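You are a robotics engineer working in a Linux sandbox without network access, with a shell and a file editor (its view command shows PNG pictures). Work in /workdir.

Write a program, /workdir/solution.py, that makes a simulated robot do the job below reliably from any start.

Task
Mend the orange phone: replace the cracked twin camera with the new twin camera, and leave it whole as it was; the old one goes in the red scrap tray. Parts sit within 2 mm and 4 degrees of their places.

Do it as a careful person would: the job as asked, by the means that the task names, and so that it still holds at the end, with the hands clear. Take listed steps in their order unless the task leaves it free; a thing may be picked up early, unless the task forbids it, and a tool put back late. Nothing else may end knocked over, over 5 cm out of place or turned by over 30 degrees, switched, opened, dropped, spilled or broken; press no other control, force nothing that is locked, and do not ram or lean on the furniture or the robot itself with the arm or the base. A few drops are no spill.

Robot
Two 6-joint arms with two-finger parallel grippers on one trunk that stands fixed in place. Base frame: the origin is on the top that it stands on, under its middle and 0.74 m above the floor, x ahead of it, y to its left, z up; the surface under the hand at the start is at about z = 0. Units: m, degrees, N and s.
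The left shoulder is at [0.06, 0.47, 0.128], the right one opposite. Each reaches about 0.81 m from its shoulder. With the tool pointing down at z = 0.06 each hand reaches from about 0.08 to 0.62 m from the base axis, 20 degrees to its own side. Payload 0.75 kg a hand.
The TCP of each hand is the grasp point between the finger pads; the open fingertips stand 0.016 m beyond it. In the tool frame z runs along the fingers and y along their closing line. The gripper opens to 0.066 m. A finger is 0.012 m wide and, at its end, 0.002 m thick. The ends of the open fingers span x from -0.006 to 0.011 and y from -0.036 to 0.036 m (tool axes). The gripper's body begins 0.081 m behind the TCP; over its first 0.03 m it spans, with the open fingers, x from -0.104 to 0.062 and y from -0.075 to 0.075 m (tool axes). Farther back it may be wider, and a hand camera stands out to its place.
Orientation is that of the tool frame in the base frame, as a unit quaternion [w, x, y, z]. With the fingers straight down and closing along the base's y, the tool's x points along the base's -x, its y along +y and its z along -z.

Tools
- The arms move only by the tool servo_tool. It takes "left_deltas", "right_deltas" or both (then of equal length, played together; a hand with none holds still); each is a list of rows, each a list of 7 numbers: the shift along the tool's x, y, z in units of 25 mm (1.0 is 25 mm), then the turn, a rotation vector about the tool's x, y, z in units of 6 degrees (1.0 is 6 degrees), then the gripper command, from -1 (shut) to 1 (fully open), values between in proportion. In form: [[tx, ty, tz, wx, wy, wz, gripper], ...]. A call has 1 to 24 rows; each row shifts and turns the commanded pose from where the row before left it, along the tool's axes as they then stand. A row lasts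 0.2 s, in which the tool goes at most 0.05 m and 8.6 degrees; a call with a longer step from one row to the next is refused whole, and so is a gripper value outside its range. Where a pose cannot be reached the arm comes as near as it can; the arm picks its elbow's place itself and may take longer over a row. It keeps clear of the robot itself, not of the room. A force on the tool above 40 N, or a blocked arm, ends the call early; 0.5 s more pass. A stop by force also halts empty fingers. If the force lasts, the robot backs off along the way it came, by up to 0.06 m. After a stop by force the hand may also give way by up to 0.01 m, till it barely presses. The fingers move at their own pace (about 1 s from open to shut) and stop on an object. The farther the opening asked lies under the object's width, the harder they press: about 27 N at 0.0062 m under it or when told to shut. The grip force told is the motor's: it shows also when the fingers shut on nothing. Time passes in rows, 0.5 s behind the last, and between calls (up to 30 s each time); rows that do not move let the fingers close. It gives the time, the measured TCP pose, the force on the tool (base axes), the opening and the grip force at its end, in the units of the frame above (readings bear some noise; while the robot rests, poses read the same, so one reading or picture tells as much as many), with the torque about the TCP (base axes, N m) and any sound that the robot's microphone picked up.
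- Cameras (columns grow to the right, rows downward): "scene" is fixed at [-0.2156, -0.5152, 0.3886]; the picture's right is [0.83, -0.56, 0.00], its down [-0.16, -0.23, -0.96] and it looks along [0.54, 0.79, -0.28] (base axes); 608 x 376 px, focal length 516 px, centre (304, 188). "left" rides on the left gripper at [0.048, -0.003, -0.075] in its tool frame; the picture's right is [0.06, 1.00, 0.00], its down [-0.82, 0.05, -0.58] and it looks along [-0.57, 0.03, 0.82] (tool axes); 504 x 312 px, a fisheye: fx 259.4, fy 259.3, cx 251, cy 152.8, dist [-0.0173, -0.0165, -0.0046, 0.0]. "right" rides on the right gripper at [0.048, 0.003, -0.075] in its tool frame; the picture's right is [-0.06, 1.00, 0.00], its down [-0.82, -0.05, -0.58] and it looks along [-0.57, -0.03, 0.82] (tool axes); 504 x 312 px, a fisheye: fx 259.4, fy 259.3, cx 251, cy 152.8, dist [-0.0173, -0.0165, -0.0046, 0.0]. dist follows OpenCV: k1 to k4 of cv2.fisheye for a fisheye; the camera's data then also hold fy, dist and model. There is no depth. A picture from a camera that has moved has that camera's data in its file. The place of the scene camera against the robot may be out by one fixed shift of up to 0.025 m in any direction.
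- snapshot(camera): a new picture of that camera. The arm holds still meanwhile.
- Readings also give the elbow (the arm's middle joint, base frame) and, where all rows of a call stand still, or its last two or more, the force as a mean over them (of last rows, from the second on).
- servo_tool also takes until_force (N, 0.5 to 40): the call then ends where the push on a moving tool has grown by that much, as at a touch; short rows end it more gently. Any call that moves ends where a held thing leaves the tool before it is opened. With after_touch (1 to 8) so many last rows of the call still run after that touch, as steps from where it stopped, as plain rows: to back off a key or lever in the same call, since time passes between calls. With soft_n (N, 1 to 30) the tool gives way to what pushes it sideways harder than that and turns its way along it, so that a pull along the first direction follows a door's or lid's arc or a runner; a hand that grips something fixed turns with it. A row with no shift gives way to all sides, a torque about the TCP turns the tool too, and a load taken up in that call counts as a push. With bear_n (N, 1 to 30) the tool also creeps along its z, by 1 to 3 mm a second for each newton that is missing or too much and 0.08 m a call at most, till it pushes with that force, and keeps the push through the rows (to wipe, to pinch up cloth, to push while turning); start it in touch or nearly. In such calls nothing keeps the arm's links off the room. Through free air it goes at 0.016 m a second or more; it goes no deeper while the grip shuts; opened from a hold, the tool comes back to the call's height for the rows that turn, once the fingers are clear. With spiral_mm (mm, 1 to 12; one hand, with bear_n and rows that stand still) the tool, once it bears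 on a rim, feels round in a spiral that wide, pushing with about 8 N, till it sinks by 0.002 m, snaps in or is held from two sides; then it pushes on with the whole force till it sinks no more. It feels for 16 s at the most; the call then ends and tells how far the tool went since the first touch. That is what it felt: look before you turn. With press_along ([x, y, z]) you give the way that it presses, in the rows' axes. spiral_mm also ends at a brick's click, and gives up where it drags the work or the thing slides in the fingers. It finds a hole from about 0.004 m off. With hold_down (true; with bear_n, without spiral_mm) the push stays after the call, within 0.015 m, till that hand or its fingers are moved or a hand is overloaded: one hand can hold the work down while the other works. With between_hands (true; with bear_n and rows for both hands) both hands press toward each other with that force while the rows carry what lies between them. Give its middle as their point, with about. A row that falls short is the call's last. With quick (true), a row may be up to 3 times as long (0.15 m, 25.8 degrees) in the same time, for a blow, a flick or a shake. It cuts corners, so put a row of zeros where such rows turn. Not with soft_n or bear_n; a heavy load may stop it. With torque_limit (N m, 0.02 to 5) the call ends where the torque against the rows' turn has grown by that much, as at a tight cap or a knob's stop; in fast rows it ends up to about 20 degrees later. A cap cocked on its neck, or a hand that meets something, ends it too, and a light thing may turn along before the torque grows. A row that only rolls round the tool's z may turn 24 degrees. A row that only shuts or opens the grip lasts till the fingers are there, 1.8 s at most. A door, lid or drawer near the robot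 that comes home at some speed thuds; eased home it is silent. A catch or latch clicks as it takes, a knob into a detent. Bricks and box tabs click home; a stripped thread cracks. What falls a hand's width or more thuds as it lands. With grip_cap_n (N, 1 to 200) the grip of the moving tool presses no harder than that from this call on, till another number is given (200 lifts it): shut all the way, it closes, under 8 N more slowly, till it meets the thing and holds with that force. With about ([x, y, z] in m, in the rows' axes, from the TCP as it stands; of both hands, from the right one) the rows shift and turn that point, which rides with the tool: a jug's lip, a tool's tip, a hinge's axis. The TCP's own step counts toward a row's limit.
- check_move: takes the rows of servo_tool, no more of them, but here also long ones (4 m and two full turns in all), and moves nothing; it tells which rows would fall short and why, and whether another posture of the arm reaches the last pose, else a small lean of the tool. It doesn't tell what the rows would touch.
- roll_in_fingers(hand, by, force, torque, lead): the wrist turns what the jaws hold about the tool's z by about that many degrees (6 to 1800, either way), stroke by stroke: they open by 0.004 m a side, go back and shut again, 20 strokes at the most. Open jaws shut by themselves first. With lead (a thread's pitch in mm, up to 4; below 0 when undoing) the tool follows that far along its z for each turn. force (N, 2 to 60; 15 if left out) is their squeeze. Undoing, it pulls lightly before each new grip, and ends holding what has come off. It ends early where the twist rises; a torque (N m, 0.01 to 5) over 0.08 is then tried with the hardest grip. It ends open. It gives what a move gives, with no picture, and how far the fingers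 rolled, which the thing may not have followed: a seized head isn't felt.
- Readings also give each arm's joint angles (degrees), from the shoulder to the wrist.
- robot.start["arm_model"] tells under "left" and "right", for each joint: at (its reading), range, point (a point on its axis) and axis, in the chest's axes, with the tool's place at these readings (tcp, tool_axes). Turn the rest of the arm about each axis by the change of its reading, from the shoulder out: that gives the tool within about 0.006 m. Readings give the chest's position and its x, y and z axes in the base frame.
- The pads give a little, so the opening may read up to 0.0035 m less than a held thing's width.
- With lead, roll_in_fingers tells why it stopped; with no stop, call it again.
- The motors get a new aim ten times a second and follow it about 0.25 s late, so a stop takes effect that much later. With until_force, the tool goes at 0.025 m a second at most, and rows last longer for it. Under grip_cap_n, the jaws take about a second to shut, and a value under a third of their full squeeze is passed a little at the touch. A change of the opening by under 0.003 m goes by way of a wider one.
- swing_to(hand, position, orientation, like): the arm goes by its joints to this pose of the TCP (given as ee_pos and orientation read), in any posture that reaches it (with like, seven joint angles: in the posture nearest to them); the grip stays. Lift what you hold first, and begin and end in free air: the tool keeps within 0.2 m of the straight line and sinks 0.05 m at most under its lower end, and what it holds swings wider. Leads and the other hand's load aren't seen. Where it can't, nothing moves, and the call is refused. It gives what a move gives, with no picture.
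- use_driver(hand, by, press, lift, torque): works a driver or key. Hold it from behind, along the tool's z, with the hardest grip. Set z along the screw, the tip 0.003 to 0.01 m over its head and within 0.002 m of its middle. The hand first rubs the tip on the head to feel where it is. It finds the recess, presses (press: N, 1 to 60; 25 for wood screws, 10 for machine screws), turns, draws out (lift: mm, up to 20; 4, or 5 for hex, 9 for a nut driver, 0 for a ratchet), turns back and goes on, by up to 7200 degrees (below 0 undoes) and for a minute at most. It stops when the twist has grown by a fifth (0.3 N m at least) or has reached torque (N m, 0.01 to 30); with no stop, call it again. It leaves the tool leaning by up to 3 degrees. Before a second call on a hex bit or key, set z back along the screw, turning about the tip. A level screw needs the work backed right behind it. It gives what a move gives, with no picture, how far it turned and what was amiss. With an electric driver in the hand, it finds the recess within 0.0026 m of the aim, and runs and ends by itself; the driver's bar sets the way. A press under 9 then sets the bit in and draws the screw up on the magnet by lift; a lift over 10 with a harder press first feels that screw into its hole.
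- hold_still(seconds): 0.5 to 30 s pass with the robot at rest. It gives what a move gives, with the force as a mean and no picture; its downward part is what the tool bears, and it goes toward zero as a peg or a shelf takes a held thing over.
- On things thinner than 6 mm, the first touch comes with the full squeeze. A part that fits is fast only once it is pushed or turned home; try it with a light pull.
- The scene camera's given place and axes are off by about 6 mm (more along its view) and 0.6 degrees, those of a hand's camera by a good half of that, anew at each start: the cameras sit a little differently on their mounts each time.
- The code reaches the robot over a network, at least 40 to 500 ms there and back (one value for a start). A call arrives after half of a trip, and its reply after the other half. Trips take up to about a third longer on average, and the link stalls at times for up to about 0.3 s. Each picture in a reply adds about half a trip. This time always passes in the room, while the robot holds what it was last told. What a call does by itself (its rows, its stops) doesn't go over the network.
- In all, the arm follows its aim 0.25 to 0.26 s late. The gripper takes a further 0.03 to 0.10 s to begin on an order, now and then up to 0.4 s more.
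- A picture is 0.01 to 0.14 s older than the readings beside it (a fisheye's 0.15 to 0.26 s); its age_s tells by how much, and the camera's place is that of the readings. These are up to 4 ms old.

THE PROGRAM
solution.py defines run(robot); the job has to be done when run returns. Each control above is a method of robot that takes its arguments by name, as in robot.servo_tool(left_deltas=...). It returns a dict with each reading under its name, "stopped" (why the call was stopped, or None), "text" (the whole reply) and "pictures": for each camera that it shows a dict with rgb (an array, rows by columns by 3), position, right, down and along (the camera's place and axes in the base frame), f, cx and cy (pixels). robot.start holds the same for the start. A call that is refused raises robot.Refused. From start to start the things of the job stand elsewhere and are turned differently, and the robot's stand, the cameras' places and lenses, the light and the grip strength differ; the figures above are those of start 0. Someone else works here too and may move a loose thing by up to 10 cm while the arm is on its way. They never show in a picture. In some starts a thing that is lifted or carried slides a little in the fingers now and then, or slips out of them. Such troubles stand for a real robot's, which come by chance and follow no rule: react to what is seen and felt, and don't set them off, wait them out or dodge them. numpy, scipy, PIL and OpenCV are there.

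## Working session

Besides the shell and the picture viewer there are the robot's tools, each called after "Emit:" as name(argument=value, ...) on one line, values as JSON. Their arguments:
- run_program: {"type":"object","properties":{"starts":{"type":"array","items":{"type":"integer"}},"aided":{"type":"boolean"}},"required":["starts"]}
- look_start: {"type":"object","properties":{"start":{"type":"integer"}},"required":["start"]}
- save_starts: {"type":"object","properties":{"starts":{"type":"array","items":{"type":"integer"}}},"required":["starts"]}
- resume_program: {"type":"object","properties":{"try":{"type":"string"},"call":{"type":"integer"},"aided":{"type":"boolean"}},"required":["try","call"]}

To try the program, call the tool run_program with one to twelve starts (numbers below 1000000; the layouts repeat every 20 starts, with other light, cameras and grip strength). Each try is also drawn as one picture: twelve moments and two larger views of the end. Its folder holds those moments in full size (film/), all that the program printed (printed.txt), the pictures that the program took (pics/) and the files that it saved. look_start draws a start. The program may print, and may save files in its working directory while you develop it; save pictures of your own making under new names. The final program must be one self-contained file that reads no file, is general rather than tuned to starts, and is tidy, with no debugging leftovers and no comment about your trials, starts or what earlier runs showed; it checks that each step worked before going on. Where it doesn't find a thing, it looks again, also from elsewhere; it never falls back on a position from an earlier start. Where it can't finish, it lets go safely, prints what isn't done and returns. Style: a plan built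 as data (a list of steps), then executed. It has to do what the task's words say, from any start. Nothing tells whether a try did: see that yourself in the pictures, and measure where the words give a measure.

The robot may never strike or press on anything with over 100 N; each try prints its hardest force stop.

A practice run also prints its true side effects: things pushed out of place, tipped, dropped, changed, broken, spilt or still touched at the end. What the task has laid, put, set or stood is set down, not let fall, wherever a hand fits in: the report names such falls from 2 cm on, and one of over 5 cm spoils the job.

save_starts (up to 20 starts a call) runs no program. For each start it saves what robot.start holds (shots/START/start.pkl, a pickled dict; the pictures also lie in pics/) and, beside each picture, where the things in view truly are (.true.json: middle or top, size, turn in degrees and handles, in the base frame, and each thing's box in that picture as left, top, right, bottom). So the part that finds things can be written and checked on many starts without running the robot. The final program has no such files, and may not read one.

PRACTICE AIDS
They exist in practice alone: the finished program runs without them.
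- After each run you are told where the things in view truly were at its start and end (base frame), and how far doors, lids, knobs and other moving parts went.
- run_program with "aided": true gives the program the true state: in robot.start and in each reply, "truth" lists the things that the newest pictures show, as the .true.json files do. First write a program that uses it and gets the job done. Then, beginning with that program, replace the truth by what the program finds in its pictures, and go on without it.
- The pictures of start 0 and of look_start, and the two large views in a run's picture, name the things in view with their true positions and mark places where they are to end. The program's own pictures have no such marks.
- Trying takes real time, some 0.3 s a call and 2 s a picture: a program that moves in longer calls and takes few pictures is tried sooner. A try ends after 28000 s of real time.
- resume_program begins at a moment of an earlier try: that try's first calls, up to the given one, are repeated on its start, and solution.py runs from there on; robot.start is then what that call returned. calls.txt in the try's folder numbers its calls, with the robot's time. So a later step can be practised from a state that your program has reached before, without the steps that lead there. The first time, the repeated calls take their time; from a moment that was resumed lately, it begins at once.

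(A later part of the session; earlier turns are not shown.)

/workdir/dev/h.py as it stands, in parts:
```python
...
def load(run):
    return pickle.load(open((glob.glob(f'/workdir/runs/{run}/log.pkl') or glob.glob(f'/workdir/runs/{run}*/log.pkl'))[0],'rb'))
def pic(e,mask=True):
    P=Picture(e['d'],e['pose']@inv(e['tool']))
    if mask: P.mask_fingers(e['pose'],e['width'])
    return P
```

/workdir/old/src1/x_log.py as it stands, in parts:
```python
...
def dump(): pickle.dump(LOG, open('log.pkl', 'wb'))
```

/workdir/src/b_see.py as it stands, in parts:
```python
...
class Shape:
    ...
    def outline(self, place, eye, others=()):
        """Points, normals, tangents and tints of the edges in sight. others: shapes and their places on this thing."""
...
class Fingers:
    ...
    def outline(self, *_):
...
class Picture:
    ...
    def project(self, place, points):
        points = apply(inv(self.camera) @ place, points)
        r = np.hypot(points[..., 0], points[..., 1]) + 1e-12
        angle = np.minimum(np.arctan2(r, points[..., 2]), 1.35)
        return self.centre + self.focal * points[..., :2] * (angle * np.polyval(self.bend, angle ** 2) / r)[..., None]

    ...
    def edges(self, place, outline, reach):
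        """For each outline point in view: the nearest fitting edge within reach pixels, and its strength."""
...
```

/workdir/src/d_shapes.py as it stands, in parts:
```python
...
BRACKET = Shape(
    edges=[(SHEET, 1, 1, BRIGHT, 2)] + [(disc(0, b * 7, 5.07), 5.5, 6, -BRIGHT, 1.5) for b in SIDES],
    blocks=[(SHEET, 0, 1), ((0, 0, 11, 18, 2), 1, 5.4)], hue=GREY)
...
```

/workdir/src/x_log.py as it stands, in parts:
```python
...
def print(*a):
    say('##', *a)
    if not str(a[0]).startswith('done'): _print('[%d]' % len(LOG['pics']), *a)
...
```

```bash
cd /workdir; cat src/e_job.py
```

```text
SHAPES = {'phone': PHONE, 'tray': TRAY, 'rest': REST, 'cover': COVER, 'bracket': BRACKET, **CAMERAS}

# seat: the part's place in the phone; grip: where the fingertips take it; opening: of the fingers round it;
# width: what the shut fingers read; entry: how deep it goes into its seat; slack: allowed miss over the seat.
Part = namedtuple('Part', 'seat grip opening width entry snaps slack')
POCKET = flat(0.047, 0, 0.018)
PARTS = {
    'cover': Part(flat(-0.0004, -0.0002, 0.0227), flat(-0.0039, 0, 0.0058), 0.05, 0.0312, 0.003, True, doubt(0.5, 1, 0.6, 0.25)),
    'bracket': Part(flat(0.0469, -0.0001, 0.0213), flat(0, 0, 0.0017), 0.046, 0.0338, 0.005, True, doubt(0.5, 1, 1.2, 0.7)),
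    'cracked camera': Part(POCKET, flat(0, 0, 0.0036), 0.04, 0.0288, 0.0025, False, doubt(0.45, 1, 1.5, 0.8)),
    'new camera': Part(POCKET, flat(0, 0, 0.0032), 0.04, 0.0288, 0.0025, False, doubt(0.45, 1, 1.5, 0.8)),
}
ON_REST = flat(0, 0, 0.015)


# ---------------------------------------------------------------- what is where

def apart(shape, A, B):
    """How far the border of a thing lies from one place to another: sideways and up, at the most."""
    shifts = apply(inv(A) @ B, shape.border) - shape.border
    return norm(shifts[:, :2], axis=1).max(), np.abs(shifts[:, 2]).max()


def facing(place, yaw, period):
    """Of the places at which a thing looks the same, the one turned most nearly by yaw."""
    return place @ flat(0, 0, 0, period * np.round((yaw - yaw_of(place)) / period))


class Bench:
    """The believed places of the things, and the parts of the mat that were seen bare."""

    CELL = 0.003
    GRID = level_grid(np.array([0.3, 0.2, 0]), 130, CELL)

    def __init__(self):
        self.places = {}
        self.homes = {name: ('phone', part.seat) for name, part in PARTS.items()}
        self.homes['new camera'] = 'rest', ON_REST
        self.bare = np.zeros(self.GRID.shape[:2], np.uint8)

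    def home(self, name):
        carrier, offset = self.homes[name]
        return self.places[carrier] @ offset

    def at_home(self, name):
        return name in self.homes and norm(self.home(name)[:3, 3] - self.places[name][:3, 3]) < 0.008

    def lies_free(self, name):
        border = apply(self.places[name], SHAPES[name].border)
        return all(SHAPES[other].distance(place, border).min() > 0 for other, place in self.places.items() if other != name)

    def in_tray(self, name):
        return TRAY.distance(self.places['tray'], self.places[name][:3, 3]) < -0.008

    def put(self, name, place, held=None):
        """Note a thing's new place; what lies on it has gone along."""
        old = self.places.get(name)
        if old is not None and name not in PARTS:
            for part in PARTS:
                if part != held and SHAPES[name].distance(old, self.places[part][:3, 3]) < 0:
                    self.places[part] = place @ inv(old) @ self.places[part]
        self.places[name] = place

    def ground(self, name, point):
        """The height of whatever lies under a part at this point."""
        return max([0] + [place[2, 3] + top for other, place in self.places.items() if other != name
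                          for box, _, top in SHAPES[other].blocks if outside(apply(inv(place), point), box) < 0])

    def fit(self, picture, name, prior, doubts, reach, shape=None):
        """Fit a thing; a fit that is too thin or of the wrong colour has no share."""
        shape = shape or SHAPES[name]
        others = [(SHAPES[part], inv(self.places[name]) @ self.places[part])
                  for part in PARTS if part in self.places and name == 'phone']
        fit, wide = (picture.fit(shape, prior, doubts, pixels, others) for pixels in (3, reach))
        if wide.count > 1.03 * fit.count:
            fit = wide
        return fit if fit.count >= 24 and picture.has_hue(shape, fit.place) else fit._replace(share=0)

    def fit_camera(self, picture, name, near):
        """Find a loose camera by its face, on whatever lies under it. Its edges may not show on a dark ground."""
        shape = SHAPES[name]
        for place in picture.candidates(shape, np.r_[near[:2], self.ground(name, near)], 0.008, 1):
            fit = self.fit(picture, name, place, doubt(1, 0.3, 0.5, 4), 4)
            return fit._replace(place=fit.place if fit.share > 0.65 else place, share=picture.likeness(shape.face, place),
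                                count=len(shape.points))
        return Fit(pose(near), 0.0, 0, None)

    def search(self, picture, name, centre, radius):
        """The best fit of a thing anywhere within radius of a point, or None."""
        shape, loose = HOLDER if name == 'phone' else SHAPES[name], name in PARTS
        fits = []
        for z in (0.002, 0.012, 0.021) if loose else (0,):
            for place in picture.candidates(shape, np.r_[centre[:2], z], radius):
                if name in CAMERAS:
                    fits.append(self.fit_camera(picture, name, place[:3, 3]))
                else:
                    fits.append(self.fit(picture, name, place, doubt(10, 6, 5 if loose else 2.5, 5), 10, shape))
        fits = [fit for fit in fits if fit.share > shape.enough and fit.count > 0.25 * len(shape.points)]
        return max(fits, key=lambda fit: fit.count * fit.share ** 2, default=None)

    def sight(self, picture, name, radius=0.0, held=None):
        """Measure a thing where it is believed to be, else within radius of there. Tells whether it was seen."""
        if self.at_home(name):
            carrier, before = self.homes[name][0], self.places[name]
            if self.sight(picture, carrier, radius):
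                if norm(self.places[name][:3, 3] - before[:3, 3]) > 0.015 or self.sight_at_home(picture, name):
                    return True
        believed = self.places[name]
        if name in CAMERAS:
            fit = self.fit_camera(picture, name, believed[:3, 3])
        elif name in PARTS:
            fit = self.fit(picture, name, believed, doubt(4, 3, 3, 4), 10)
        else:
            fit = self.fit(picture, name, levelled(believed, 0), doubt(5, 3, 1, 3), 10)
        if fit.share < SHAPES[name].enough + 0.15 and radius:
            fit = max(fit, self.search(picture, name, believed[:3, 3], radius) or fit, key=lambda fit: fit.share)
        seen = fit.share > SHAPES[name].enough
        if seen:
            self.put(name, facing(fit.place, yaw_of(believed), SHAPES[name].period), held)
        return seen

    def sight_at_home(self, picture, name):
        if name not in CAMERAS:
            fit = self.fit(picture, name, self.home(name), doubt(2, 2, 2, 2), 8)
        elif self.homes[name][0] == 'rest':
            fit = self.fit(picture, name, self.home(name), doubt(3, 0.2, 0.3, 5), 8)
        else:
            fit = self.fit(picture, name, self.home(name), doubt(1.5, 0.2, 0.3, 2), 4, SUNK_CAMERA)
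        seen = fit.share > SHAPES[name].enough
        if seen:
            self.places[name] = fit.place
        return seen

    def note_mat(self, picture):
        pixels, eye = picture.project(np.eye(4), self.GRID), picture.camera[:3, 3]
        seen = picture.shows(pixels) & (norm(self.GRID - eye, axis=-1) < 1.6 * eye[2])
        hues = picture.hues(pixels)
        mat = seen & (norm(hues - MAT_GREEN, axis=-1) < 0.18)
        if mat.any():
            self.bare[seen] = norm(hues[seen] - np.median(hues[mat], axis=0), axis=-1) < 0.13

    def free_spot(self, name, shoulder):
        """A roomy spot near the part, in easy reach and well clear of unknown things, which may be tall."""
        def distance_from(cells):
            return cv2.distanceTransform(np.pad(np.uint8(~cells), 1), cv2.DIST_L2, 5)[1:-1, 1:-1] * self.CELL

        taken = cv2.morphologyEx(self.bare, cv2.MORPH_CLOSE, np.ones((5, 5), np.uint8)) == 0
        known = np.min([SHAPES[other].distance(place, self.GRID) for other, place in self.places.items() if other != name], 0)
        free = np.float32(np.minimum(distance_from(taken), known))
        reach = norm(self.GRID[..., :2] - shoulder, axis=-1)
        headroom = distance_from(taken & (known > 0.03))
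        usable = (reach > 0.245) & (reach < 0.55) & (headroom > 0.065)
        patch = level_grid(np.zeros(3), int(SHAPES[name].radius / self.CELL) + 1, self.CELL)
        way = (norm(self.GRID - self.places[name][:3, 3], axis=-1) - 2 * np.minimum(headroom, 0.11)
               + 2 * np.abs(reach - np.clip(reach, 0.29, 0.48)))
        spots = []
        for turn in np.radians([0, 30, -30, 60, -60, -90]):
            yaw = yaw_of(self.places['phone']) + turn
            room = cv2.erode(free, np.uint8(SHAPES[name].distance(flat(0, 0, 0, yaw), patch) < 0))
            cost = np.where(usable & (room > 0.008), way - 8 * np.minimum(room, 0.025) + 0.08 * abs(turn), np.inf)
            spots.append((cost.min(), flat(*self.GRID.reshape(-1, 3)[cost.argmin()], yaw)))
        cost, spot = min(spots, key=lambda entry: entry[0])
        if np.isinf(cost):
            raise Trouble('no bare spot for the ' + name)
        return spot


# ---------------------------------------------------------------- the work

def hand_at(tips):
    """The tool's pose with the fingers along -z of a frame and their tips at its origin."""
    return tips @ FINGERS_DOWN @ pose(-TIP)


def lookout(x, y, z=0.2):
    """A pose from which the hand's camera looks down on a point."""
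    return hand_at(pose((x, y, z), (0, np.radians(20), 0)))


LOOKOUTS = [lookout(*spot) for spot in ((0.37, 0.17), (0.26, 0.2), (0.15, 0.17), (0.28, 0.03), (0.33, 0.33), (0.2, 0.08))]
OUT_OF_THE_WAY = hand_at(flat(0.33, -0.4, 0.24))
TRAVEL_HEIGHT = 0.052
CARRY_HEIGHT = 0.037


class Mender:
    """Moves the parts with the left hand, measuring each move with that hand's camera."""

    def __init__(self, robot):
        self.robot = robot
        self.arm, self.other = Arm(robot, 'left'), Arm(robot, 'right')
        self.bench = Bench()
        self.places = self.bench.places
        self.mount = self.held = self.hold = None

    # ---- looking

    def look(self):
        reply = self.robot.snapshot(camera='left')
        picture = Picture(reply['pictures']['left'], self.arm.pose @ self.mount)
        picture.mask_fingers(self.arm.pose, self.arm.width)
        if self.held:
            self.check_hold(picture)
        return picture

    def grips(self, name):
        return abs(self.arm.width - PARTS[name].width) < 0.0022

    def check_hold(self, picture):
        """Make sure that the part is still in the fingers, and measure how far it has slid there."""
        name, place = self.held, self.arm.pose @ self.hold
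        self.places[name] = place
        if not self.grips(name):
            raise Trouble('the %s has left the fingers' % name)
        doubts = np.array([0.3, 0.1, 1.5, 3, 3, 3]) * MM if name in CAMERAS else doubt(3, 3, 4, 3)
        for reach in (3, 6, 10):
            fit = self.bench.fit(picture, name, place, doubts, reach)
            if fit.share > SHAPES[name].enough:
                self.places[name], self.hold = fit.place, inv(self.arm.pose) @ fit.place
                return

    def measure(self, name):
        if not self.bench.sight(self.look(), name, held=self.held):
            raise Trouble('the %s is not where it was' % name)
        return self.places[name]

    def approach(self, name, view):
        """Bring the hand to the pose view(place) over a thing, following the thing if it has been moved."""
        for _ in range(5):
            wanted = view(self.places[name])
            self.travel(wanted)
            if not self.bench.sight(self.look(), name, 0.13, self.held):
                self.seek(name)
            elif norm(gap(wanted, view(self.places[name])) / doubt(8, 6, 6, 6)) < 1:
                return
        raise Trouble('the %s does not show where it was seen' % name)

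    def locate(self, name):
        self.travel(self.clear(self.arm.pose))
        if not self.bench.sight(self.look(), name, 0.13):
            self.seek(name)

    def overlook(self, point):
        """A pose in easy reach for looking down on a point."""
        way = point[:2] - self.arm.shoulder
        return lookout(*(self.arm.shoulder + way / norm(way) * np.clip(norm(way), 0.27, 0.49)), 0.12)

    def seek(self, name):
        """Look for a thing from other places: from low down with a part in the hand, else from high up."""
        point = self.places[name][:3, 3]
        if self.held:
            views = [pose((dx, dy, 0)) @ self.arm.pose for dx, dy in ((-0.06, 0.06), (0, 0.08), (-0.08, 0))]
        else:
            views = [self.overlook(point), self.overlook(point + [-0.07, 0.04, 0])] + LOOKOUTS
        for view in views:
            self.travel(view)
            if self.bench.sight(self.look(), name, 0.2, self.held):
                return
        if name in PARTS and norm(self.bench.home(name)[:2, 3] - point[:2]) < 0.04:
            self.places[name] = self.bench.home(name)
        raise Trouble('cannot find the ' + name)

    # ---- getting ready

    def make_room(self):
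        self.other.move(OUT_OF_THE_WAY)
        self.arm.read(self.other.reply)

    def check_camera(self):
        """Measure how the camera sits on the hand."""
        for view in LOOKOUTS:
            data = self.robot.snapshot(camera='left')['pictures']['left']
            self.mount, share = camera_mount(data, read_pose(self.arm.reply, 'left'), self.arm.width)
            if share > 0.6:
                return
            self.travel(view)
        raise Trouble('the fingers do not show in the picture')

    def survey(self):
        """Find the things, and learn the arm's zero errors from how the phone shows."""
        views, phones = [], []
        for number, view in enumerate(LOOKOUTS):
            if number < 3 or not phones:
                self.travel(view)
                views.append((self.look(), self.arm.q))
                fit = self.bench.search(views[-1][0], 'phone', view[:3, 3], 0.25)
                phones += [(fit, *views[-1])] if fit else []
        if not phones:
            raise Trouble('cannot find the phone')
        self.calibrate(phones, views)
        for name in ('tray', 'rest'):
            self.places[name] = self.discover(name, [picture for picture, _ in views])
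        self.places.update({name: self.bench.home(name) for name in PARTS})

    def calibrate(self, phones, views):
        phone = facing(max(phones, key=lambda seen: seen[0].count)[0].place, 0, np.pi)
        for offset in ((-0.03, -0.05, 0.12), (0.01, 0.04, 0.07)):
            self.travel(lookout(*(phone[:3, 3] * [1, 1, 0] + offset)))
            views.append((self.look(), self.arm.q))
            fit = self.bench.search(views[-1][0], 'phone', phone[:3, 3], 0.13)
            phones += [(fit, *views[-1])] if fit else []
        sightings = [(q, inv(picture.camera) @ facing(fit.place, yaw_of(phone), np.pi),
                      np.linalg.cholesky(fit.spread + np.diag(doubt(1.2, 1, 0.3, 0.3) ** 2))) for fit, picture, q in phones]

        def misses(x):
            errors, into = np.r_[0, x[3:]], inv(flat(x[0], x[1], 0, x[2]))
            return np.concatenate([x[3:] / np.radians([0.6, 0.8, 3, 1.5, 4])] + [
                np.linalg.solve(root, twist(into @ self.arm.chain.forward(q + errors)[0] @ self.mount @ seen))
                for q, seen, root in sightings])

        x = least_squares(misses, np.r_[phone[:2, 3], yaw_of(phone), np.zeros(5)], loss='soft_l1', f_scale=2).x
        correction = np.r_[0, x[3:]]
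        self.arm.zero_errors += correction
        self.arm.read(self.arm.reply)
        for picture, q in views:
            picture.camera = self.arm.chain.forward(q + correction)[0] @ self.mount
            self.bench.note_mat(picture)
        ways = [flat(x[0], x[1], 0, x[2] + turn) for turn in (0, np.pi)]
        self.places['phone'] = max(ways, key=lambda way: sum(
            picture.fit(COVER, way @ PARTS['cover'].seat, doubt(3, 2, 1, 1), 6).count for picture, _ in views))

    def discover(self, name, pictures):
        """Find a thing in these pictures, or else in new ones."""
        for view in [None] + LOOKOUTS[::-1]:
            if view is not None:
                self.travel(view)
                pictures = [self.look()]
            fits = [self.bench.search(picture, name, picture.camera[:3, 3], 0.3) for picture in pictures]
            if any(fits):
                best = max(filter(None, fits), key=lambda fit: fit.count * fit.share ** 2)
                return facing(best.place, yaw_of(self.places['phone']), np.pi)
        raise Trouble('cannot find the ' + name)

    # ---- moving

    def clear(self, tool):
        """The same pose, or one above it from which the hand and its part can travel."""
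        if self.held:
            lowest = apply(tool @ self.hold, SHAPES[self.held].border * [1, 1, 0])[:, 2].min()
            return raised(tool, max(0, CARRY_HEIGHT - lowest))
        return raised(tool, max(0, TRAVEL_HEIGHT - apply(tool, TIP)[2]))

    def travel(self, target):
        """Go up, across and down."""
        if norm(self.arm.pose[:2, 3] - target[:2, 3]) > 0.012:
            if self.clear(self.arm.pose)[2, 3] > self.arm.pose[2, 3] + 0.003:
                self.arm.move(self.clear(self.arm.pose), pace=0.008)
            self.arm.move(self.clear(target), pace=0.018 if self.held else 0.028)
            if self.clear(target)[2, 3] < target[2, 3] + 0.001:
                return
        self.arm.move(target, pace=0.008)

    def grasp(self, name, place):
        """The tool's pose for gripping a part that lies at this place."""
        backwards = abs(yaw_of(self.places['phone'])) > np.pi / 2
        return hand_at(place @ PARTS[name].grip @ flat(0, 0, 0, np.pi * backwards))

    def pick(self, name):
        part, arm = PARTS[name], self.arm
        above = SHAPES[name].top - part.grip[2, 3] + 0.005
        arm.opening = part.opening
        self.approach(name, lambda place: self.clear(raised(self.grasp(name, place), above + 0.012)))
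        near = raised(self.grasp(name, self.places[name]), above)
        arm.move(near, pace=0.006)
        arm.settle(near, doubt(1.2, 1.5, 2, 1.5))
        arm.move(self.grasp(name, self.measure(name)), pace=0.004)
        slack = doubt(0.6, 0.35 if name in CAMERAS else 0.6, 1.5, 1)
        for _ in range(3):
            arm.settle(self.grasp(name, self.places[name]), slack)
            if np.abs(gap(arm.pose, self.grasp(name, self.measure(name))) / slack).max() < 1.5:
                break
        arm.grip(0)
        if not self.grips(name):
            self.places[name] = raised(self.places[name], 0.01)
            raise Trouble('the fingers read %.1f mm on the %s' % (arm.width / MM, name))
        self.held, self.hold = name, inv(arm.pose) @ self.places[name]
        if name in CAMERAS:
            level = inv(self.grasp(name, np.eye(4)))
            x, _, z, _, pitch, _ = twist(inv(level) @ self.hold)
            self.hold = level @ pose((x, 0, z), (0, pitch, 0))
        arm.dip(-part.entry - 0.003)
        self.look()

    def let_go(self):
        """Open the fingers and draw them off the part."""
        name = self.held
        self.places[name], self.held = self.arm.pose @ self.hold, None
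        self.arm.grip(PARTS[name].opening)
        self.arm.move(raised(self.arm.pose, SHAPES[name].top + 0.008), pace=0.005)

    def set_down(self, place):
        """Lower the part to this place till it touches, and leave it there."""
        tool = raised(place @ inv(self.hold), 0.005)
        self.travel(tool)
        if self.arm.pose[2, 3] > tool[2, 3] + 0.005:
            raise Trouble('something is in the way of the ' + self.held)
        depth = self.arm.pose[2, 3] - tool[2, 3] + 0.008
        for _ in range(4):
            before = self.arm.pose[2, 3]
            self.arm.dip(depth)
            if before - self.arm.pose[2, 3] < depth - 0.002:
                break
            depth = 0.004
        self.let_go()

    def choose_spot(self, name):
        """A spot for the part that a new picture shows to be bare."""
        spot = self.bench.free_spot(name, self.arm.shoulder)
        for _ in range(4):
            self.travel(self.overlook(spot[:3, 3] - [0.015, 0, 0]))
            self.bench.note_mat(self.look())
            before, spot = spot, self.bench.free_spot(name, self.arm.shoulder)
            if norm(spot[:2, 3] - before[:2, 3]) < 0.04:
                break
        return spot

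    def tray_spot(self, tray):
        """Where a camera goes in the tray. In a far tray it goes toward the arm, and the hand leans out."""
        way = np.r_[self.arm.shoulder - tray[:2, 3], 0]
        inward, shift = way / norm(way), np.clip(norm(way) - 0.54, 0, 0.018)
        lean = np.clip((norm(way) - shift - 0.575) / 0.18, 0, 0.6)
        x, y, _ = tray[:3, 3] + shift * inward
        spot = flat(x, y, TRAY.top + SUNK_CAMERA.radius * lean, yaw_of(facing(tray, yaw_of(self.places['phone']), np.pi)))
        return nudged(spot, np.r_[0, 0, 0, np.cross([0, 0, lean], inward)])

    # ---- the steps

    def lay_aside(self, name):
        if not self.bench.lies_free(name):
            spot = self.choose_spot(name)
            self.pick(name)
            self.set_down(spot)
        self.locate(name)
        if not self.bench.lies_free(name):
            raise Trouble('the %s lies on something else' % name)

    def scrap(self, name):
        if not self.bench.in_tray(name):
            self.pick(name)
            self.approach('tray', lambda tray: self.clear(self.tray_spot(tray) @ inv(self.hold)))
            self.set_down(self.tray_spot(self.places['tray']))
        self.locate(name)
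        if not self.bench.in_tray(name):
            raise Trouble('the %s is not in the tray' % name)

    def seat(self, name):
        part = PARTS[name]
        self.pick(name)
        self.bench.homes[name] = 'phone', part.seat
        self.approach('phone', lambda phone: self.clear(raised(phone @ part.seat @ inv(self.hold), part.entry + 0.008)))
        for _ in range(3):
            self.line_up(name)
            if self.press_home(name):
                break
            self.arm.dip(-0.006)
        else:
            raise Trouble('the %s does not go in' % name)
        self.let_go()
        if 'pop' in self.arm.sounds.split('snap')[-1]:
            self.measure(name)
            raise Trouble('the %s has sprung out again' % name)
        sideways, up = apart(SHAPES[name], self.measure(name), self.bench.home(name))
        if sideways > 0.0016 or up > 0.0012:
            raise Trouble('the %s lies %.1f mm beside and %.1f mm above its seat' % (name, sideways / MM, up / MM))

    def line_up(self, name):
        """Hold the part just over its seat, measuring again till the aim stays the same."""
        part, arm = PARTS[name], self.arm
        arm.move(raised(self.bench.home(name), part.entry + 0.004) @ inv(self.hold), pace=0.005)
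        self.measure('phone')
        for _ in range(3):
            hold, target = self.hold, raised(self.bench.home(name), part.entry + 0.002)
            settled = arm.settle(target, part.slack, hold, self.bench.home(name)[2, 3] + 0.0015)
            self.measure('phone')
            change = gap(target, raised(self.bench.home(name), part.entry + 0.002)) - gap(arm.pose @ hold, self.places[name])
            if settled and np.abs(change / part.slack).max() < 0.8:
                break

    def press_home(self, name):
        """Push the part into its seat. Tells whether it went all the way and, if it has catches, snapped in."""
        self.arm.sounds = ''
        depth = self.places[name][2, 3] - self.bench.home(name)[2, 3] + 0.003
        for push in (depth, 0.005, 0.008):
            self.arm.dip(push)
            self.measure('phone')
            sideways, _ = apart(SHAPES[name], self.bench.home(name), self.places[name])
            height = self.places[name][2, 3] - self.bench.home(name)[2, 3]
            if 'snap' in self.arm.sounds if PARTS[name].snaps else height < 0.0012:
                return True
            if sideways > 0.002:
                return False
        return not PARTS[name].snaps and sideways < 0.0012 and height < 0.002

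    def withdraw(self):
        self.arm.opening = FULL_OPENING
        self.travel(LOOKOUTS[1])

    def recover(self, on_the_spot):
        """After a trouble, leave the hand empty and clear. A held part goes on the bare mat, or down where it is."""
        name = self.held
        if name:
            place = self.places[name] = self.arm.pose @ self.hold
            if self.grips(name):
                below = levelled(place, self.bench.ground(name, place[:3, 3]))
                self.set_down(below if on_the_spot else self.bench.free_spot(name, self.arm.shoulder))
            self.held = None
        self.arm.grip(max(self.arm.opening, min(self.arm.width + 0.01, FULL_OPENING)))
        self.arm.move(self.clear(self.arm.pose), pace=0.006)
        self.arm.grip(FULL_OPENING)


PLAN = [
    ('move the right hand out of the way', Mender.make_room, ()),
    ('check the hand camera', Mender.check_camera, ()),
    ('find the things', Mender.survey, ()),
    ('take the cover off', Mender.lay_aside, ('cover',)),
    ('take the bracket off', Mender.lay_aside, ('bracket',)),
    ('put the cracked camera in the scrap tray', Mender.scrap, ('cracked camera',)),
    ('put the new camera in', Mender.seat, ('new camera',)),
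    ('put the bracket back', Mender.seat, ('bracket',)),
    ('put the cover back', Mender.seat, ('cover',)),
    ('clear the hand away', Mender.withdraw, ()),
]
ATTEMPTS = 6


def run(robot):
    mender = Mender(robot)

    def works(title, action, *arguments):
        try:
            action(mender, *arguments)
        except (Trouble, robot.Refused) as trouble:
            print('%s: %s' % (title, trouble))
            return False
        return True

    def done(title, action, arguments):
        for _ in range(ATTEMPTS):
            if works(title, action, *arguments):
                return True
            if not any(works('free the hand', Mender.recover, on_the_spot) for on_the_spot in (False, True, True)):
                break
        return False

    for number, step in enumerate(PLAN):
        if not done(*step):
            print('NOT DONE:', '; '.join(title for title, _, _ in PLAN[number:]))
            return
        print('done:', step[0])
```

```bash
cd /workdir; cat src/x_log.py src/x_test.py; cat dev/sum.py dev/h.py dev/v.py dev/sub.py dev/mk.sh; ls dev runs
```

```text
import pickle, sys, traceback
np.set_printoptions(precision=2, suppress=True, linewidth=200)
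LOG = {'pics': [], 'calls': [], 'fits': []}
TRACE = []
def tw(T): t = twist(T); return np.r_[t[:3] * 1000, np.degrees(t[3:])]
def six(t): return np.r_[t[:3] * 1000, np.degrees(t[3:])]
def say(*a): TRACE.append(' '.join(map(str, a)))
_print = print
def print(*a):
    say('##', *a)
    if not str(a[0]).startswith('done'): _print('[%d]' % len(LOG['pics']), *a)
def stack():
    f, out = sys._getframe(2), []
    while f and f.f_code.co_name not in ('run', '_run', 'works'):
        if f.f_code.co_name not in ('<lambda>', '<listcomp>', 'look'): out.append(f.f_code.co_name)
        f = f.f_back
    return '.'.join(out[::-1])
_play = Arm.play
def play(self, commands):
    before = self.q
    try:
        _play(self, commands)
    finally:
        if self.side == 'left':
            extra = {k: v for k, v in self.reply.items() if k not in ('text', 'pictures', 'truth') and not k.startswith(('left', 'right', 'chest', 'time', 'head')) and v}
            text = self.reply['text']; text = text.split('time_s')[0] + ' '.join(l for l in text.split(']]')[-1].strip().split('\n') if not l.startswith('head'))
            if extra or text: say('  !!', stack(), extra, text[:300])
            LOG['calls'].append(dict(by=stack(), before=before, commands=np.array(commands), q=self.q, pose=self.pose, middle=self.middle.copy(), half=self.half.copy(), kick=self.kick.copy(),
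                                     t=self.reply['time_s'], F=self.reply['left_wrist_force'], width=self.width, text=text, pic=len(LOG['pics'])))
Arm.play = play
_settle = Arm.settle
def settle(self, *a, **k):
    n = len(LOG['calls']); ok = _settle(self, *a, **k); say('  settle', ok, len(LOG['calls']) - n); return ok
Arm.settle = settle
_fit = Bench.fit
def fit(self, picture, name, prior, doubts, reach, shape=None):
    f = _fit(self, picture, name, prior, doubts, reach, shape)
    if sys._getframe(1).f_code.co_name not in ('search', 'fit_camera'):
        rel = ''
        if name in PARTS and norm(f.place[:2, 3] - self.home(name)[:2, 3]) < .02: rel = 'home %s' % tw(inv(self.home(name)) @ f.place)
        say('    fit', name, '%.2f/%d' % (f.share, f.count), tw(inv(prior) @ f.place), rel)
        LOG['fits'].append(dict(pic=len(LOG['pics']) - 1, name=name, prior=prior, place=f.place, share=f.share, sunk=shape is SUNK_CAMERA, places=dict(self.places)))
    return f
Bench.fit = fit
_fc = Bench.fit_camera
def fit_camera(self, picture, name, near):
    f = _fc(self, picture, name, near)
    if sys._getframe(1).f_code.co_name != 'search':
        say('    fit', name, '%.2f/0' % f.share, 'face', tw(f.place))
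        LOG['fits'].append(dict(pic=len(LOG['pics']) - 1, name=name, prior=f.place, place=f.place, share=f.share, sunk=False, places=dict(self.places)))
    return f
Bench.fit_camera = fit_camera
_search = Bench.search
def search(self, picture, name, centre, radius):
    f = _search(self, picture, name, centre, radius)
    say('    search', name, f and ('%.2f/%d' % (f.share, f.count), tw(f.place)))
    if f: LOG['fits'].append(dict(pic=getattr(picture, 'index', -1), name=name, prior=f.place, place=f.place, share=f.share, sunk=False, places=dict(self.places)))
    return f
Bench.search = search
_cm = camera_mount
def camera_mount(*a):
    r = _cm(*a); say('    mount share %.2f' % r[1]); LOG['mount'] = r[0]; return r
class Spy:
    def __init__(self, robot): self.robot = robot; self.last = {}; self.mender = None
    def __getattr__(self, k): return getattr(self.robot, k)
    def snapshot(self, **k):
        r = self.robot.snapshot(**k); m = self.mender; tag = stack()
        truth = r.get('truth', [])
        say(len(LOG['pics']), tag, 't=%.0f' % m.arm.reply['time_s'], 'tips', apply(m.arm.pose, TIP) * 1000, 'w %.1f' % (m.arm.width * 1000), 'Fz', m.arm.reply['left_wrist_force'][2])
        for t in truth:
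            now = (np.round(np.array(t.get('centre', t.get('top'))) * 1000).astype(int).tolist(), t['yaw'], t.get('tilt'))
            if t['name'] in self.last and self.last[t['name']] != now: say('    truth', t['name'], *now)
            self.last[t['name']] = now
        LOG['pics'].append(dict(d=r['pictures']['left'], tag=tag, tool=None if m.mount is None else inv(m.mount), width=m.arm.width, truth=truth, pose=m.arm.pose, q=m.arm.q, held=m.held, hold=m.hold, places=dict(m.places), keys=list(r), reading={k: v for k, v in r.items() if k.startswith('left')}))
        return r
_init = Mender.__init__
def init(self, robot):
    _init(self, robot); robot.mender = self
Mender.__init__ = init
_look = Mender.look
def look(self):
    p = _look(self); p.index = len(LOG['pics']) - 1; return p
Mender.look = look
_run = run
def run(robot):
    LOG['start'] = robot.start; spy = Spy(robot)
    try: _run(spy)
    except Exception: _print(traceback.format_exc())
    finally:
        m = spy.mender
        say('zero errors', np.degrees(m.arm.zero_errors)); LOG['bare'] = m.bench.bare; LOG['zero'] = m.arm.zero_errors
        _print('pics', len(LOG['pics']), 'calls', len(LOG['calls']), 'time', m.arm.reply['time_s'])
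        pickle.dump(LOG, open('log.pkl', 'wb')); open('trace.txt', 'w').write('\n'.join(TRACE) + '\n')


# test hooks: own drops and false beliefs
RNG = None; TODO = {}
_init2 = Mender.__init__
def init2(self, robot):
    global RNG
    _init2(self, robot); RNG = np.random.default_rng(int(robot.start['pictures']['left']['rgb'].sum()))
    steps = ['lay_aside cover', 'lay_aside bracket', 'scrap cracked camera', 'seat new camera', 'seat bracket', 'seat cover']
    for k in DROPS: TODO[steps[k]] = RNG.uniform(0.05, 1)
    for k in FALSE: TODO[k] = 1
    self.arm.mender = self; _print('test', TODO)
Mender.__init__ = init2
DROPS, FALSE = (0, 5), ('tray', 'rest', 'bracket')
_play2 = Arm.play
def play2(self, commands):
    m = getattr(self, 'mender', None)
    if m and m.held and len(commands) > 7 and stack().endswith('travel.move') and norm(self.chain.forward(commands[-1])[0][:2, 3] - self.pose[:2, 3]) > 0.04:
        key = stack().split('.')[0] + ' ' + m.held
        if key in TODO:
            k = int(TODO.pop(key) * (len(commands) - 3)) + 1
            aims = [self.chain.forward(q - self.zero_errors)[0] for q in commands[:k + 2]]
            rows = [(twist(inv(a) @ b) / ROW_UNITS).tolist() + [-1 if i < k else 2 * (self.width + 0.012) / FULL_OPENING - 1] for i, (a, b) in enumerate(zip([self.aim] + aims, aims))]
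            self.robot.servo_tool(left_deltas=rows); self.aim = aims[-1]
            self.read(self.robot.servo_tool(left_deltas=[[0] * 6 + [-1]] * 3))
            raise Trouble('TEST drop of the %s at %s %s' % (m.held, self.pose[:3, 3] * 1000, self.reply.get('heard')))
    _play2(self, commands)
Arm.play = play2
_approach = Mender.approach
def approach(self, name, view):
    key = 'rest' if name == 'new camera' else name
    if key in TODO and (key in ('rest', 'tray') or not self.bench.at_home(key)):
        del TODO[key]
        for _ in range(100):
            a = RNG.uniform(0, 2 * np.pi); d = 0.095 * np.array([np.cos(a), np.sin(a), 0]); p = self.places[key][:3, 3] + d
            if 0.26 < norm(p[:2] - self.arm.shoulder) < 0.64 - 0.07 * (key != 'tray') and p[0] < self.places['phone'][0, 3] + 0.06: break
        _print('TEST false belief', key, d * 1000)
        self.bench.put(key, nudged(self.places[key], np.r_[d, 0, 0, RNG.uniform(-.2, .2)]), self.held)
    _approach(self, name, view)
Mender.approach = approach
# summary of runs: python3 dev/sum.py 013
import sys,glob,re,pickle,numpy as np
for d in sorted(glob.glob(f'/workdir/runs/{sys.argv[1]}_start*'),key=lambda d:int(d.split('start')[-1])):
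    try: T=open(d+'/trace.txt').read().split('\n')
    except FileNotFoundError: print(d,'no trace'); continue
    st=' '.join(l.split()[2]+('' if l.split()[1]=='True' else '!') for l in T if l.startswith('  settle'))
    snd=''.join(('p' if 'heard: pop' in l else 's' if 'heard: snap' in l else '?') for l in T if l.startswith('  !!'))
    sh={}
    for l in T:
        m=re.match(r'    fit (\D+) (\d\.\d\d)/',l)
        if m: sh[m[1]]=min(sh.get(m[1],1),float(m[2]))
    print(d.split('start')[-1],snd,'|',st,'|',' '.join('%s %.2f'%(k[:3],v) for k,v in sh.items()))
    for l in T:
        if l.startswith('  !!') and 'heard: pop' not in l and 'heard: snap' not in l: print('    ',l[:260])
import pickle,glob,sys,os,json,time
for _f in ('a_geom','b_see','c_arm','d_shapes','e_job'):
    if os.path.exists(f'/workdir/src/{_f}.py'): exec(open(f'/workdir/src/{_f}.py').read())
np.set_printoptions(precision=2, suppress=True, linewidth=200)
def campose(d): return pose(d['position'],squared(np.array([d['right'],d['down'],d['along']]).T))
def tw(T): t=twist(T); return np.r_[t[:3]*1000,np.degrees(t[3:])]
def six(t): return np.r_[t[:3] * 1000, np.degrees(t[3:])]
def draw(P,items,sc=2,crop=None,gamma=0.8,text=''):
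    im=np.uint8(255*np.clip(P.rgb[...,::-1]/230,0,1)**gamma)
    im[P.clear==0]=im[P.clear==0]//2+[40,0,0]
    im=cv2.resize(im,None,fx=sc,fy=sc,interpolation=cv2.INTER_CUBIC)
    for shape,place,*o in items:
        ol=shape.outline(place,P.camera[:3,3],*o)
        if not len(ol[0]): continue
        p,f,a,s=P.edges(place,ol,2); at=P.project(place,p); good=(np.abs(((at-f)*a).sum(1))<.8)&(s>3.5)
        for u,k in zip(at,good): cv2.circle(im,tuple(np.round(((u+.5)*sc-.5)*8).astype(int)),8,(0,255,0) if k else (0,0,255),-1,cv2.LINE_AA,3)
    if crop is not None: im=im[int(crop[1]*sc):int(crop[3]*sc),int(crop[0]*sc):int(crop[2]*sc)].copy()
    cv2.putText(im,text,(5,15),0,0.5,(0,255,255),1)
    return im
def sheet(ims,cols,path='/workdir/dev/a.png'):
    ims=list(ims)
    while len(ims)%cols: ims.append(np.zeros_like(ims[0]))
    cv2.imwrite(path,np.vstack([np.hstack(ims[i:i+cols]) for i in range(0,len(ims),cols)]))
def ortho(P,place,c,half,z,res,grid=0.005,gamma=0.6):
    xs=np.arange(half[0],-half[0],-res)+c[0]; ys=np.arange(half[1],-half[1],-res)+c[1]
    X,Y=np.meshgrid(xs,ys,indexing='ij'); Q=np.stack([X,Y,np.full_like(X,z)],-1)
    im=P.sample(P.project(place,Q)); im=np.uint8(255*np.clip(im[...,::-1]/230,0,1)**gamma).copy()
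    if grid:
        for gx in np.arange(-int(half[0]/grid),int(half[0]/grid)+1)*grid:
            for gy in np.arange(-int(half[1]/grid),int(half[1]/grid)+1)*grid:
                cv2.circle(im,(int(round((half[1]-gy)/res)),int(round((half[0]-gx)/res))),1 if abs(gx)+abs(gy)>1e-9 else 3,(0,255,255),-1)
    return im
def load(run):
    return pickle.load(open((glob.glob(f'/workdir/runs/{run}/log.pkl') or glob.glob(f'/workdir/runs/{run}*/log.pkl'))[0],'rb'))
def pic(e,mask=True):
    P=Picture(e['d'],e['pose']@inv(e['tool']))
    if mask: P.mask_fingers(e['pose'],e['width'])
    return P
# python3 dev/v.py cols scale [x0,y0,x1,y1] RUN:idx ...   pictures with the logged fits
from h import *
cols,sc=int(sys.argv[1]),float(sys.argv[2]); crop=None; ims=[]; C={}
for a in sys.argv[3:]:
    if ':' not in a: crop=list(map(int,a.split(','))); continue
    run,idx=a.split(':'); run=run.replace('/','_start'); L=C.setdefault(run,None) or load(run); C[run]=L
    for i in map(int,idx.split(',')):
        P=pic(L['pics'][i]); items=[]
        for f in {f['name']:f for f in L['fits'] if f['pic']==i}.values():
            items.append((SUNK_CAMERA if f['sunk'] else SHAPES[f['name']],f['place'],[(SHAPES[p],inv(f['places']['phone'])@f['places'][p]) for p in PARTS if p in f['places'] and f['name']=='phone']))
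        ims.append(draw(P,items,sc,crop,text='%s:%d'%(run.split('start')[-1],i)))
sheet(ims,cols)
def _p(f): return f if '/' in f else '/workdir/src/%s.py' % f
def sub(f,*pairs):
    f=_p(f); s=open(f).read()
    for a,b in pairs:
        assert s.count(a)==1,(f,a,s.count(a))
        s=s.replace(a,b)
    open(f,'w').write(s)
def between(f,a,b,new):
    f=_p(f); s=open(f).read(); i=s.index(a); j=s.index(b,i) if b else len(s)
    open(f,'w').write(s[:i]+new+s[j:])
#!/bin/sh
cd /workdir; out=solution.py; : > $out
for f in "$@"; do cat src/$f.py >> $out; done
python3 -c "import ast;ast.parse(open('solution.py').read())" && wc -l $out
dev:
a.png
b.png
ba.py
ba1.py
ba2.py
ba3.py
c.png
cam1.py
cam2.py
cam3.py
cam4.py
cam5.py
cam6.py
cam7.py
cam8.py
cam9.py
ed1.py
ed2.py
edge.py
fing.npy
fing.py
fmask.png
fmask.py
fr1.py
fr2.py
fr3.py
geo.py
h.py
kin.py
lib0.py
lm.py
logm.py
look.pkl
m0.png
m1.png
mk.sh
mont.py
moved.py
px.py
px1.py
px2.py
px3.py
px4.py
px5.py
s0.py
s1.py
s2.py
s3.py
s4.py
s5.py
s6.py
s7.py
slide.py
slide2.py
sub.py
sum.py
t1.py
t2.py
t3.py
t4.py
tab.py
v.py

runs:
002_start0
003_start0
004_start0
005_start0
006_start0
006_start15
006_start2
006_start9
007_start0
008_start1
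008_start10
008_start12
008_start15
008_start2
008_start6
008_start7
008_start9
009_start0
010_start0
011_start0
012_start1
012_start10
012_start11
012_start12
012_start2
012_start3
012_start4
012_start5
012_start6
012_start7
012_start8
012_start9
013_start13
013_start14
013_start15
013_start16
013_start17
013_start18
013_start19
013_start27
014_start0
015_start21
015_start22
015_start23
015_start24
015_start25
015_start26
015_start28
015_start29
015_start30
015_start31
015_start32
015_start40
016_start30
017_start21
017_start22
017_start23
017_start24
017_start25
017_start26
017_start28
017_start29
017_start31
017_start32
018_start41
018_start46
019_start42
020_start42
021_start42
022_start43
022_start44
022_start45
022_start47
022_start48
022_start49
023_start50
023_start51
023_start52
023_start53
023_start54
023_start55
024_start56
024_start57
024_start58
024_start59
024_start60
```

```bash
cd /workdir/dev; cat > grp.py <<'EOF'
from h import *
rows=[]
for d in sorted(glob.glob('/workdir/runs/02[1-4]_start*')):
    try: L=pickle.load(open(d+'/log.pkl','rb'))
    except Exception: continue
    cache={}
    for f in L['fits']:
        if f['name']!='bracket' or f['pic']<0 or f['share']<0.55: continue
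        e=L['pics'][f['pic']]
        if f['pic'] not in cache: cache={f['pic']:pic(e)}
        P=cache[f['pic']]
        ol=BRACKET.outline(f['place'],P.camera[:3,3])
        p,fo,a,s=P.edges(f['place'],ol,2); at=P.project(f['place'],p); good=(np.abs(((at-fo)*a).sum(1))<.8)&(s>3.5)
        hole=np.abs(p[:,0])<0.008; hole&=np.abs(p[:,1])<0.015
        rows.append((d.split('/')[-1],f['pic'],e['tag'][-30:],e['held'],f['share'],good[~hole].mean(),good[hole].mean() if hole.any() else -1,hole.sum(),f['place'][2,3]*1000))
import collections
print(len(rows))
for r in sorted(rows,key=lambda r:r[4])[:28]: print('%s %d %s %s share %.2f rim %.2f holes %.2f/%d z %.1f'%r)
print()
for r in sorted(rows,key=lambda r:r[6])[:28]: print('%s %d %s %s share %.2f rim %.2f holes %.2f/%d z %.1f'%r)
EOF
python3 grp.py
```

```text
Traceback (most recent call last):
  File "/workdir/dev/grp.py", line 1, in <module>
    from h import *
  File "/workdir/dev/h.py", line 3, in <module>
    if os.path.exists(f'/workdir/src/{_f}.py'): exec(open(f'/workdir/src/{_f}.py').read())
                                                ~~~~^^^^^^^^^^^^^^^^^^^^^^^^^^^^^^^^^^^^^^
  File "<string>", line 6, in <module>
  File "scipy/linalg/_cythonized_array_utils.pyx", line 11, in init scipy.linalg._cythonized_array_utils
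  File "/workdir/dev/grp.py", line 10, in <module>
    if f['pic'] not in cache: cache={f['pic']:pic(e)}
                                              ^^^
NameError: name 'pic' is not defined
```

```bash
cd /workdir/dev; mv grp.py groups1.py; rm -rf __pycache__/grp*; python3 groups1.py
```

```text
329
024_start58 53 seat.pick.approach.approach None share 0.58 rim 0.73 holes 0.20/40 z 11.9
024_start56 47 at.pick.approach.approach.seek None share 0.60 rim 0.75 holes 0.23/40 z 16.1
024_start58 51 seat.pick.approach.approach None share 0.60 rim 0.73 holes 0.20/40 z 11.6
024_start56 46 seat.pick.approach.approach None share 0.64 rim 0.83 holes 0.20/40 z 18.9
024_start58 66 seat.pick.measure None share 0.67 rim 0.91 holes 0.17/40 z 18.2
024_start58 55 seat.pick.measure None share 0.68 rim 0.91 holes 0.20/40 z 18.9
024_start58 50 at.pick.approach.approach.seek None share 0.68 rim 0.91 holes 0.15/40 z 14.8
024_start58 57 seat.pick.measure None share 0.69 rim 0.92 holes 0.23/40 z 18.7
024_start58 64 seat.pick.measure None share 0.69 rim 0.91 holes 0.25/40 z 18.4
024_start58 62 seat.pick.measure None share 0.69 rim 0.91 holes 0.28/40 z 18.6
024_start58 59 seat.pick.measure None share 0.70 rim 0.91 holes 0.30/40 z 18.4
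024_start58 49 seat.pick.approach.approach None share 0.70 rim 0.89 holes 0.23/40 z 18.0
024_start58 60 seat.pick.approach.approach None share 0.70 rim 0.89 holes 0.25/40 z 18.2
024_start58 60 seat.pick.approach.approach None share 0.70 rim 0.89 holes 0.23/40 z 18.2
024_start59 43 seat.pick.approach.approach None share 0.70 rim 0.87 holes 0.33/40 z 2.8
024_start58 50 at.pick.approach.approach.seek None share 0.71 rim 0.90 holes 0.17/40 z 14.9
024_start58 54 seat.pick.measure None share 0.71 rim 0.91 holes 0.30/40 z 18.3
024_start58 58 seat.pick.approach.approach None share 0.71 rim 0.90 holes 0.25/40 z 17.6
024_start58 61 seat.pick.measure None share 0.71 rim 0.93 holes 0.28/40 z 18.6
024_start58 53 seat.pick.approach.approach None share 0.71 rim 0.90 holes 0.25/40 z 17.8
024_start56 48 at.pick.approach.approach.seek None share 0.71 rim 0.97 holes 0.25/40 z 22.6
024_start58 48 seat.pick.approach.approach None share 0.71 rim 0.90 holes 0.23/40 z 18.0
024_start58 52 at.pick.approach.approach.seek None share 0.71 rim 0.92 holes 0.17/40 z 13.8
024_start58 58 seat.pick.approach.approach None share 0.72 rim 0.90 holes 0.25/40 z 17.7
024_start58 65 seat.pick.approach.approach None share 0.72 rim 0.89 holes 0.30/40 z 17.9
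024_start58 63 seat.pick.approach.approach None share 0.72 rim 0.91 holes 0.23/40 z 18.4
024_start58 63 seat.pick.approach.approach None share 0.72 rim 0.91 holes 0.28/40 z 18.4
024_start58 65 seat.pick.approach.approach None share 0.72 rim 0.90 holes 0.30/40 z 17.9

024_start58 47 at.pick.approach.approach.seek None share 0.77 rim 1.00 holes 0.15/40 z 28.1
024_start58 50 at.pick.approach.approach.seek None share 0.68 rim 0.91 holes 0.15/40 z 14.8
024_start58 50 at.pick.approach.approach.seek None share 0.71 rim 0.90 holes 0.17/40 z 14.9
024_start58 52 at.pick.approach.approach.seek None share 0.71 rim 0.92 holes 0.17/40 z 13.8
024_start58 66 seat.pick.measure None share 0.67 rim 0.91 holes 0.17/40 z 18.2
024_start56 46 seat.pick.approach.approach None share 0.64 rim 0.83 holes 0.20/40 z 18.9
024_start58 51 seat.pick.approach.approach None share 0.60 rim 0.73 holes 0.20/40 z 11.6
024_start58 53 seat.pick.approach.approach None share 0.58 rim 0.73 holes 0.20/40 z 11.9
024_start58 55 seat.pick.measure None share 0.68 rim 0.91 holes 0.20/40 z 18.9
024_start56 47 at.pick.approach.approach.seek None share 0.60 rim 0.75 holes 0.23/40 z 16.1
024_start58 48 seat.pick.approach.approach None share 0.71 rim 0.90 holes 0.23/40 z 18.0
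024_start58 49 seat.pick.approach.approach None share 0.70 rim 0.89 holes 0.23/40 z 18.0
024_start58 52 at.pick.approach.approach.seek None share 0.73 rim 0.91 holes 0.23/40 z 14.1
024_start58 57 seat.pick.measure None share 0.69 rim 0.92 holes 0.23/40 z 18.7
024_start58 60 seat.pick.approach.approach None share 0.70 rim 0.89 holes 0.23/40 z 18.2
024_start58 63 seat.pick.approach.approach None share 0.72 rim 0.91 holes 0.23/40 z 18.4
024_start56 45 at.pick.approach.approach.seek None share 0.78 rim 0.99 holes 0.25/40 z 18.3
024_start56 48 at.pick.approach.approach.seek None share 0.71 rim 0.97 holes 0.25/40 z 22.6
024_start58 53 seat.pick.approach.approach None share 0.71 rim 0.90 holes 0.25/40 z 17.8
024_start58 58 seat.pick.approach.approach None share 0.71 rim 0.90 holes 0.25/40 z 17.6
024_start58 58 seat.pick.approach.approach None share 0.72 rim 0.90 holes 0.25/40 z 17.7
024_start58 60 seat.pick.approach.approach None share 0.70 rim 0.89 holes 0.25/40 z 18.2
024_start58 64 seat.pick.measure None share 0.69 rim 0.91 holes 0.25/40 z 18.4
024_start58 61 seat.pick.measure None share 0.71 rim 0.93 holes 0.28/40 z 18.6
024_start58 62 seat.pick.measure None share 0.69 rim 0.91 holes 0.28/40 z 18.6
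024_start58 63 seat.pick.approach.approach None share 0.72 rim 0.91 holes 0.28/40 z 18.4
024_start58 54 seat.pick.measure None share 0.71 rim 0.91 holes 0.30/40 z 18.3
024_start58 56 seat.pick.approach.approach None share 0.74 rim 0.91 holes 0.30/40 z 17.7
```

```bash
cd /workdir/dev; cat >> groups1.py <<'EOF'
pickle.dump(rows,open('/tmp/rows.pkl','wb'))
EOF
sed -i 's/^for r in sorted.*$//' groups1.py; sed -i "s/02\[1-4\]_start/0[12][1-9]_start/" groups1.py; python3 groups1.py; python3 - <<'EOF'
import pickle,numpy as np
rows=pickle.load(open('/tmp/rows.pkl','rb'))
rows=[r for r in rows if not (r[0]=='024_start58' and r[1]>=47)]
print(np.histogram([r[6] for r in rows],bins=np.arange(0,1.11,.1))[0])
for r in sorted(rows,key=lambda r:r[6])[:26]: print('%s %d %s %s share %.2f rim %.2f holes %.2f/%d z %.1f'%r)
EOF
```

```text
788

[  0   0   4   1   0   4   6   5  15 170 555]
024_start56 46 seat.pick.approach.approach None share 0.64 rim 0.83 holes 0.20/40 z 18.9
024_start56 47 at.pick.approach.approach.seek None share 0.60 rim 0.75 holes 0.23/40 z 16.1
024_start56 45 at.pick.approach.approach.seek None share 0.78 rim 0.99 holes 0.25/40 z 18.3
024_start56 48 at.pick.approach.approach.seek None share 0.71 rim 0.97 holes 0.25/40 z 22.6
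024_start59 43 seat.pick.approach.approach None share 0.70 rim 0.87 holes 0.33/40 z 2.8
012_start9 63 seat.approach bracket share 0.73 rim 0.86 holes 0.53/40 z 40.4
012_start9 56 seat.approach bracket share 0.77 rim 0.88 holes 0.55/40 z 37.8
012_start9 54 seat.approach bracket share 0.77 rim 0.88 holes 0.57/40 z 37.8
012_start9 58 seat.approach bracket share 0.81 rim 0.92 holes 0.60/40 z 38.4
012_start9 65 seat.approach bracket share 0.81 rim 0.92 holes 0.62/40 z 39.6
017_start21 37 seat.approach bracket share 0.82 rim 0.92 holes 0.62/40 z 41.4
012_start9 37 seat.approach bracket share 0.81 rim 0.86 holes 0.68/40 z 39.5
012_start9 39 seat.approach bracket share 0.83 rim 0.93 holes 0.68/40 z 38.0
012_start9 67 seat.approach bracket share 0.87 rim 0.96 holes 0.70/40 z 39.3
023_start54 24 lay_aside.pick bracket share 0.82 rim 0.89 holes 0.70/40 z 22.5
018_start46 41 seat.pick bracket share 0.84 rim 0.89 holes 0.72/40 z 29.0
012_start9 41 seat.approach bracket share 0.91 rim 1.00 holes 0.75/40 z 38.3
017_start28 37 seat.approach bracket share 0.89 rim 0.96 holes 0.75/40 z 34.9
024_start60 52 seat.approach.approach bracket share 0.92 rim 1.00 holes 0.75/40 z 36.2
017_start24 16 lay_aside.pick bracket share 0.92 rim 1.00 holes 0.78/40 z 29.8
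016_start30 38 seat.approach bracket share 0.77 rim 0.72 holes 0.80/40 z 38.0
017_start28 40 seat.press_home.measure bracket share 0.93 rim 0.99 holes 0.80/40 z 25.2
017_start24 48 seat.approach bracket share 0.89 rim 0.92 holes 0.82/40 z 36.3
017_start24 49 seat.line_up.measure bracket share 0.90 rim 1.00 holes 0.82/40 z 31.9
017_start28 42 seat.line_up.measure bracket share 0.92 rim 0.99 holes 0.82/40 z 29.6
018_start46 37 seat.pick.approach.approach None share 0.95 rim 1.00 holes 0.82/40 z 19.4
```

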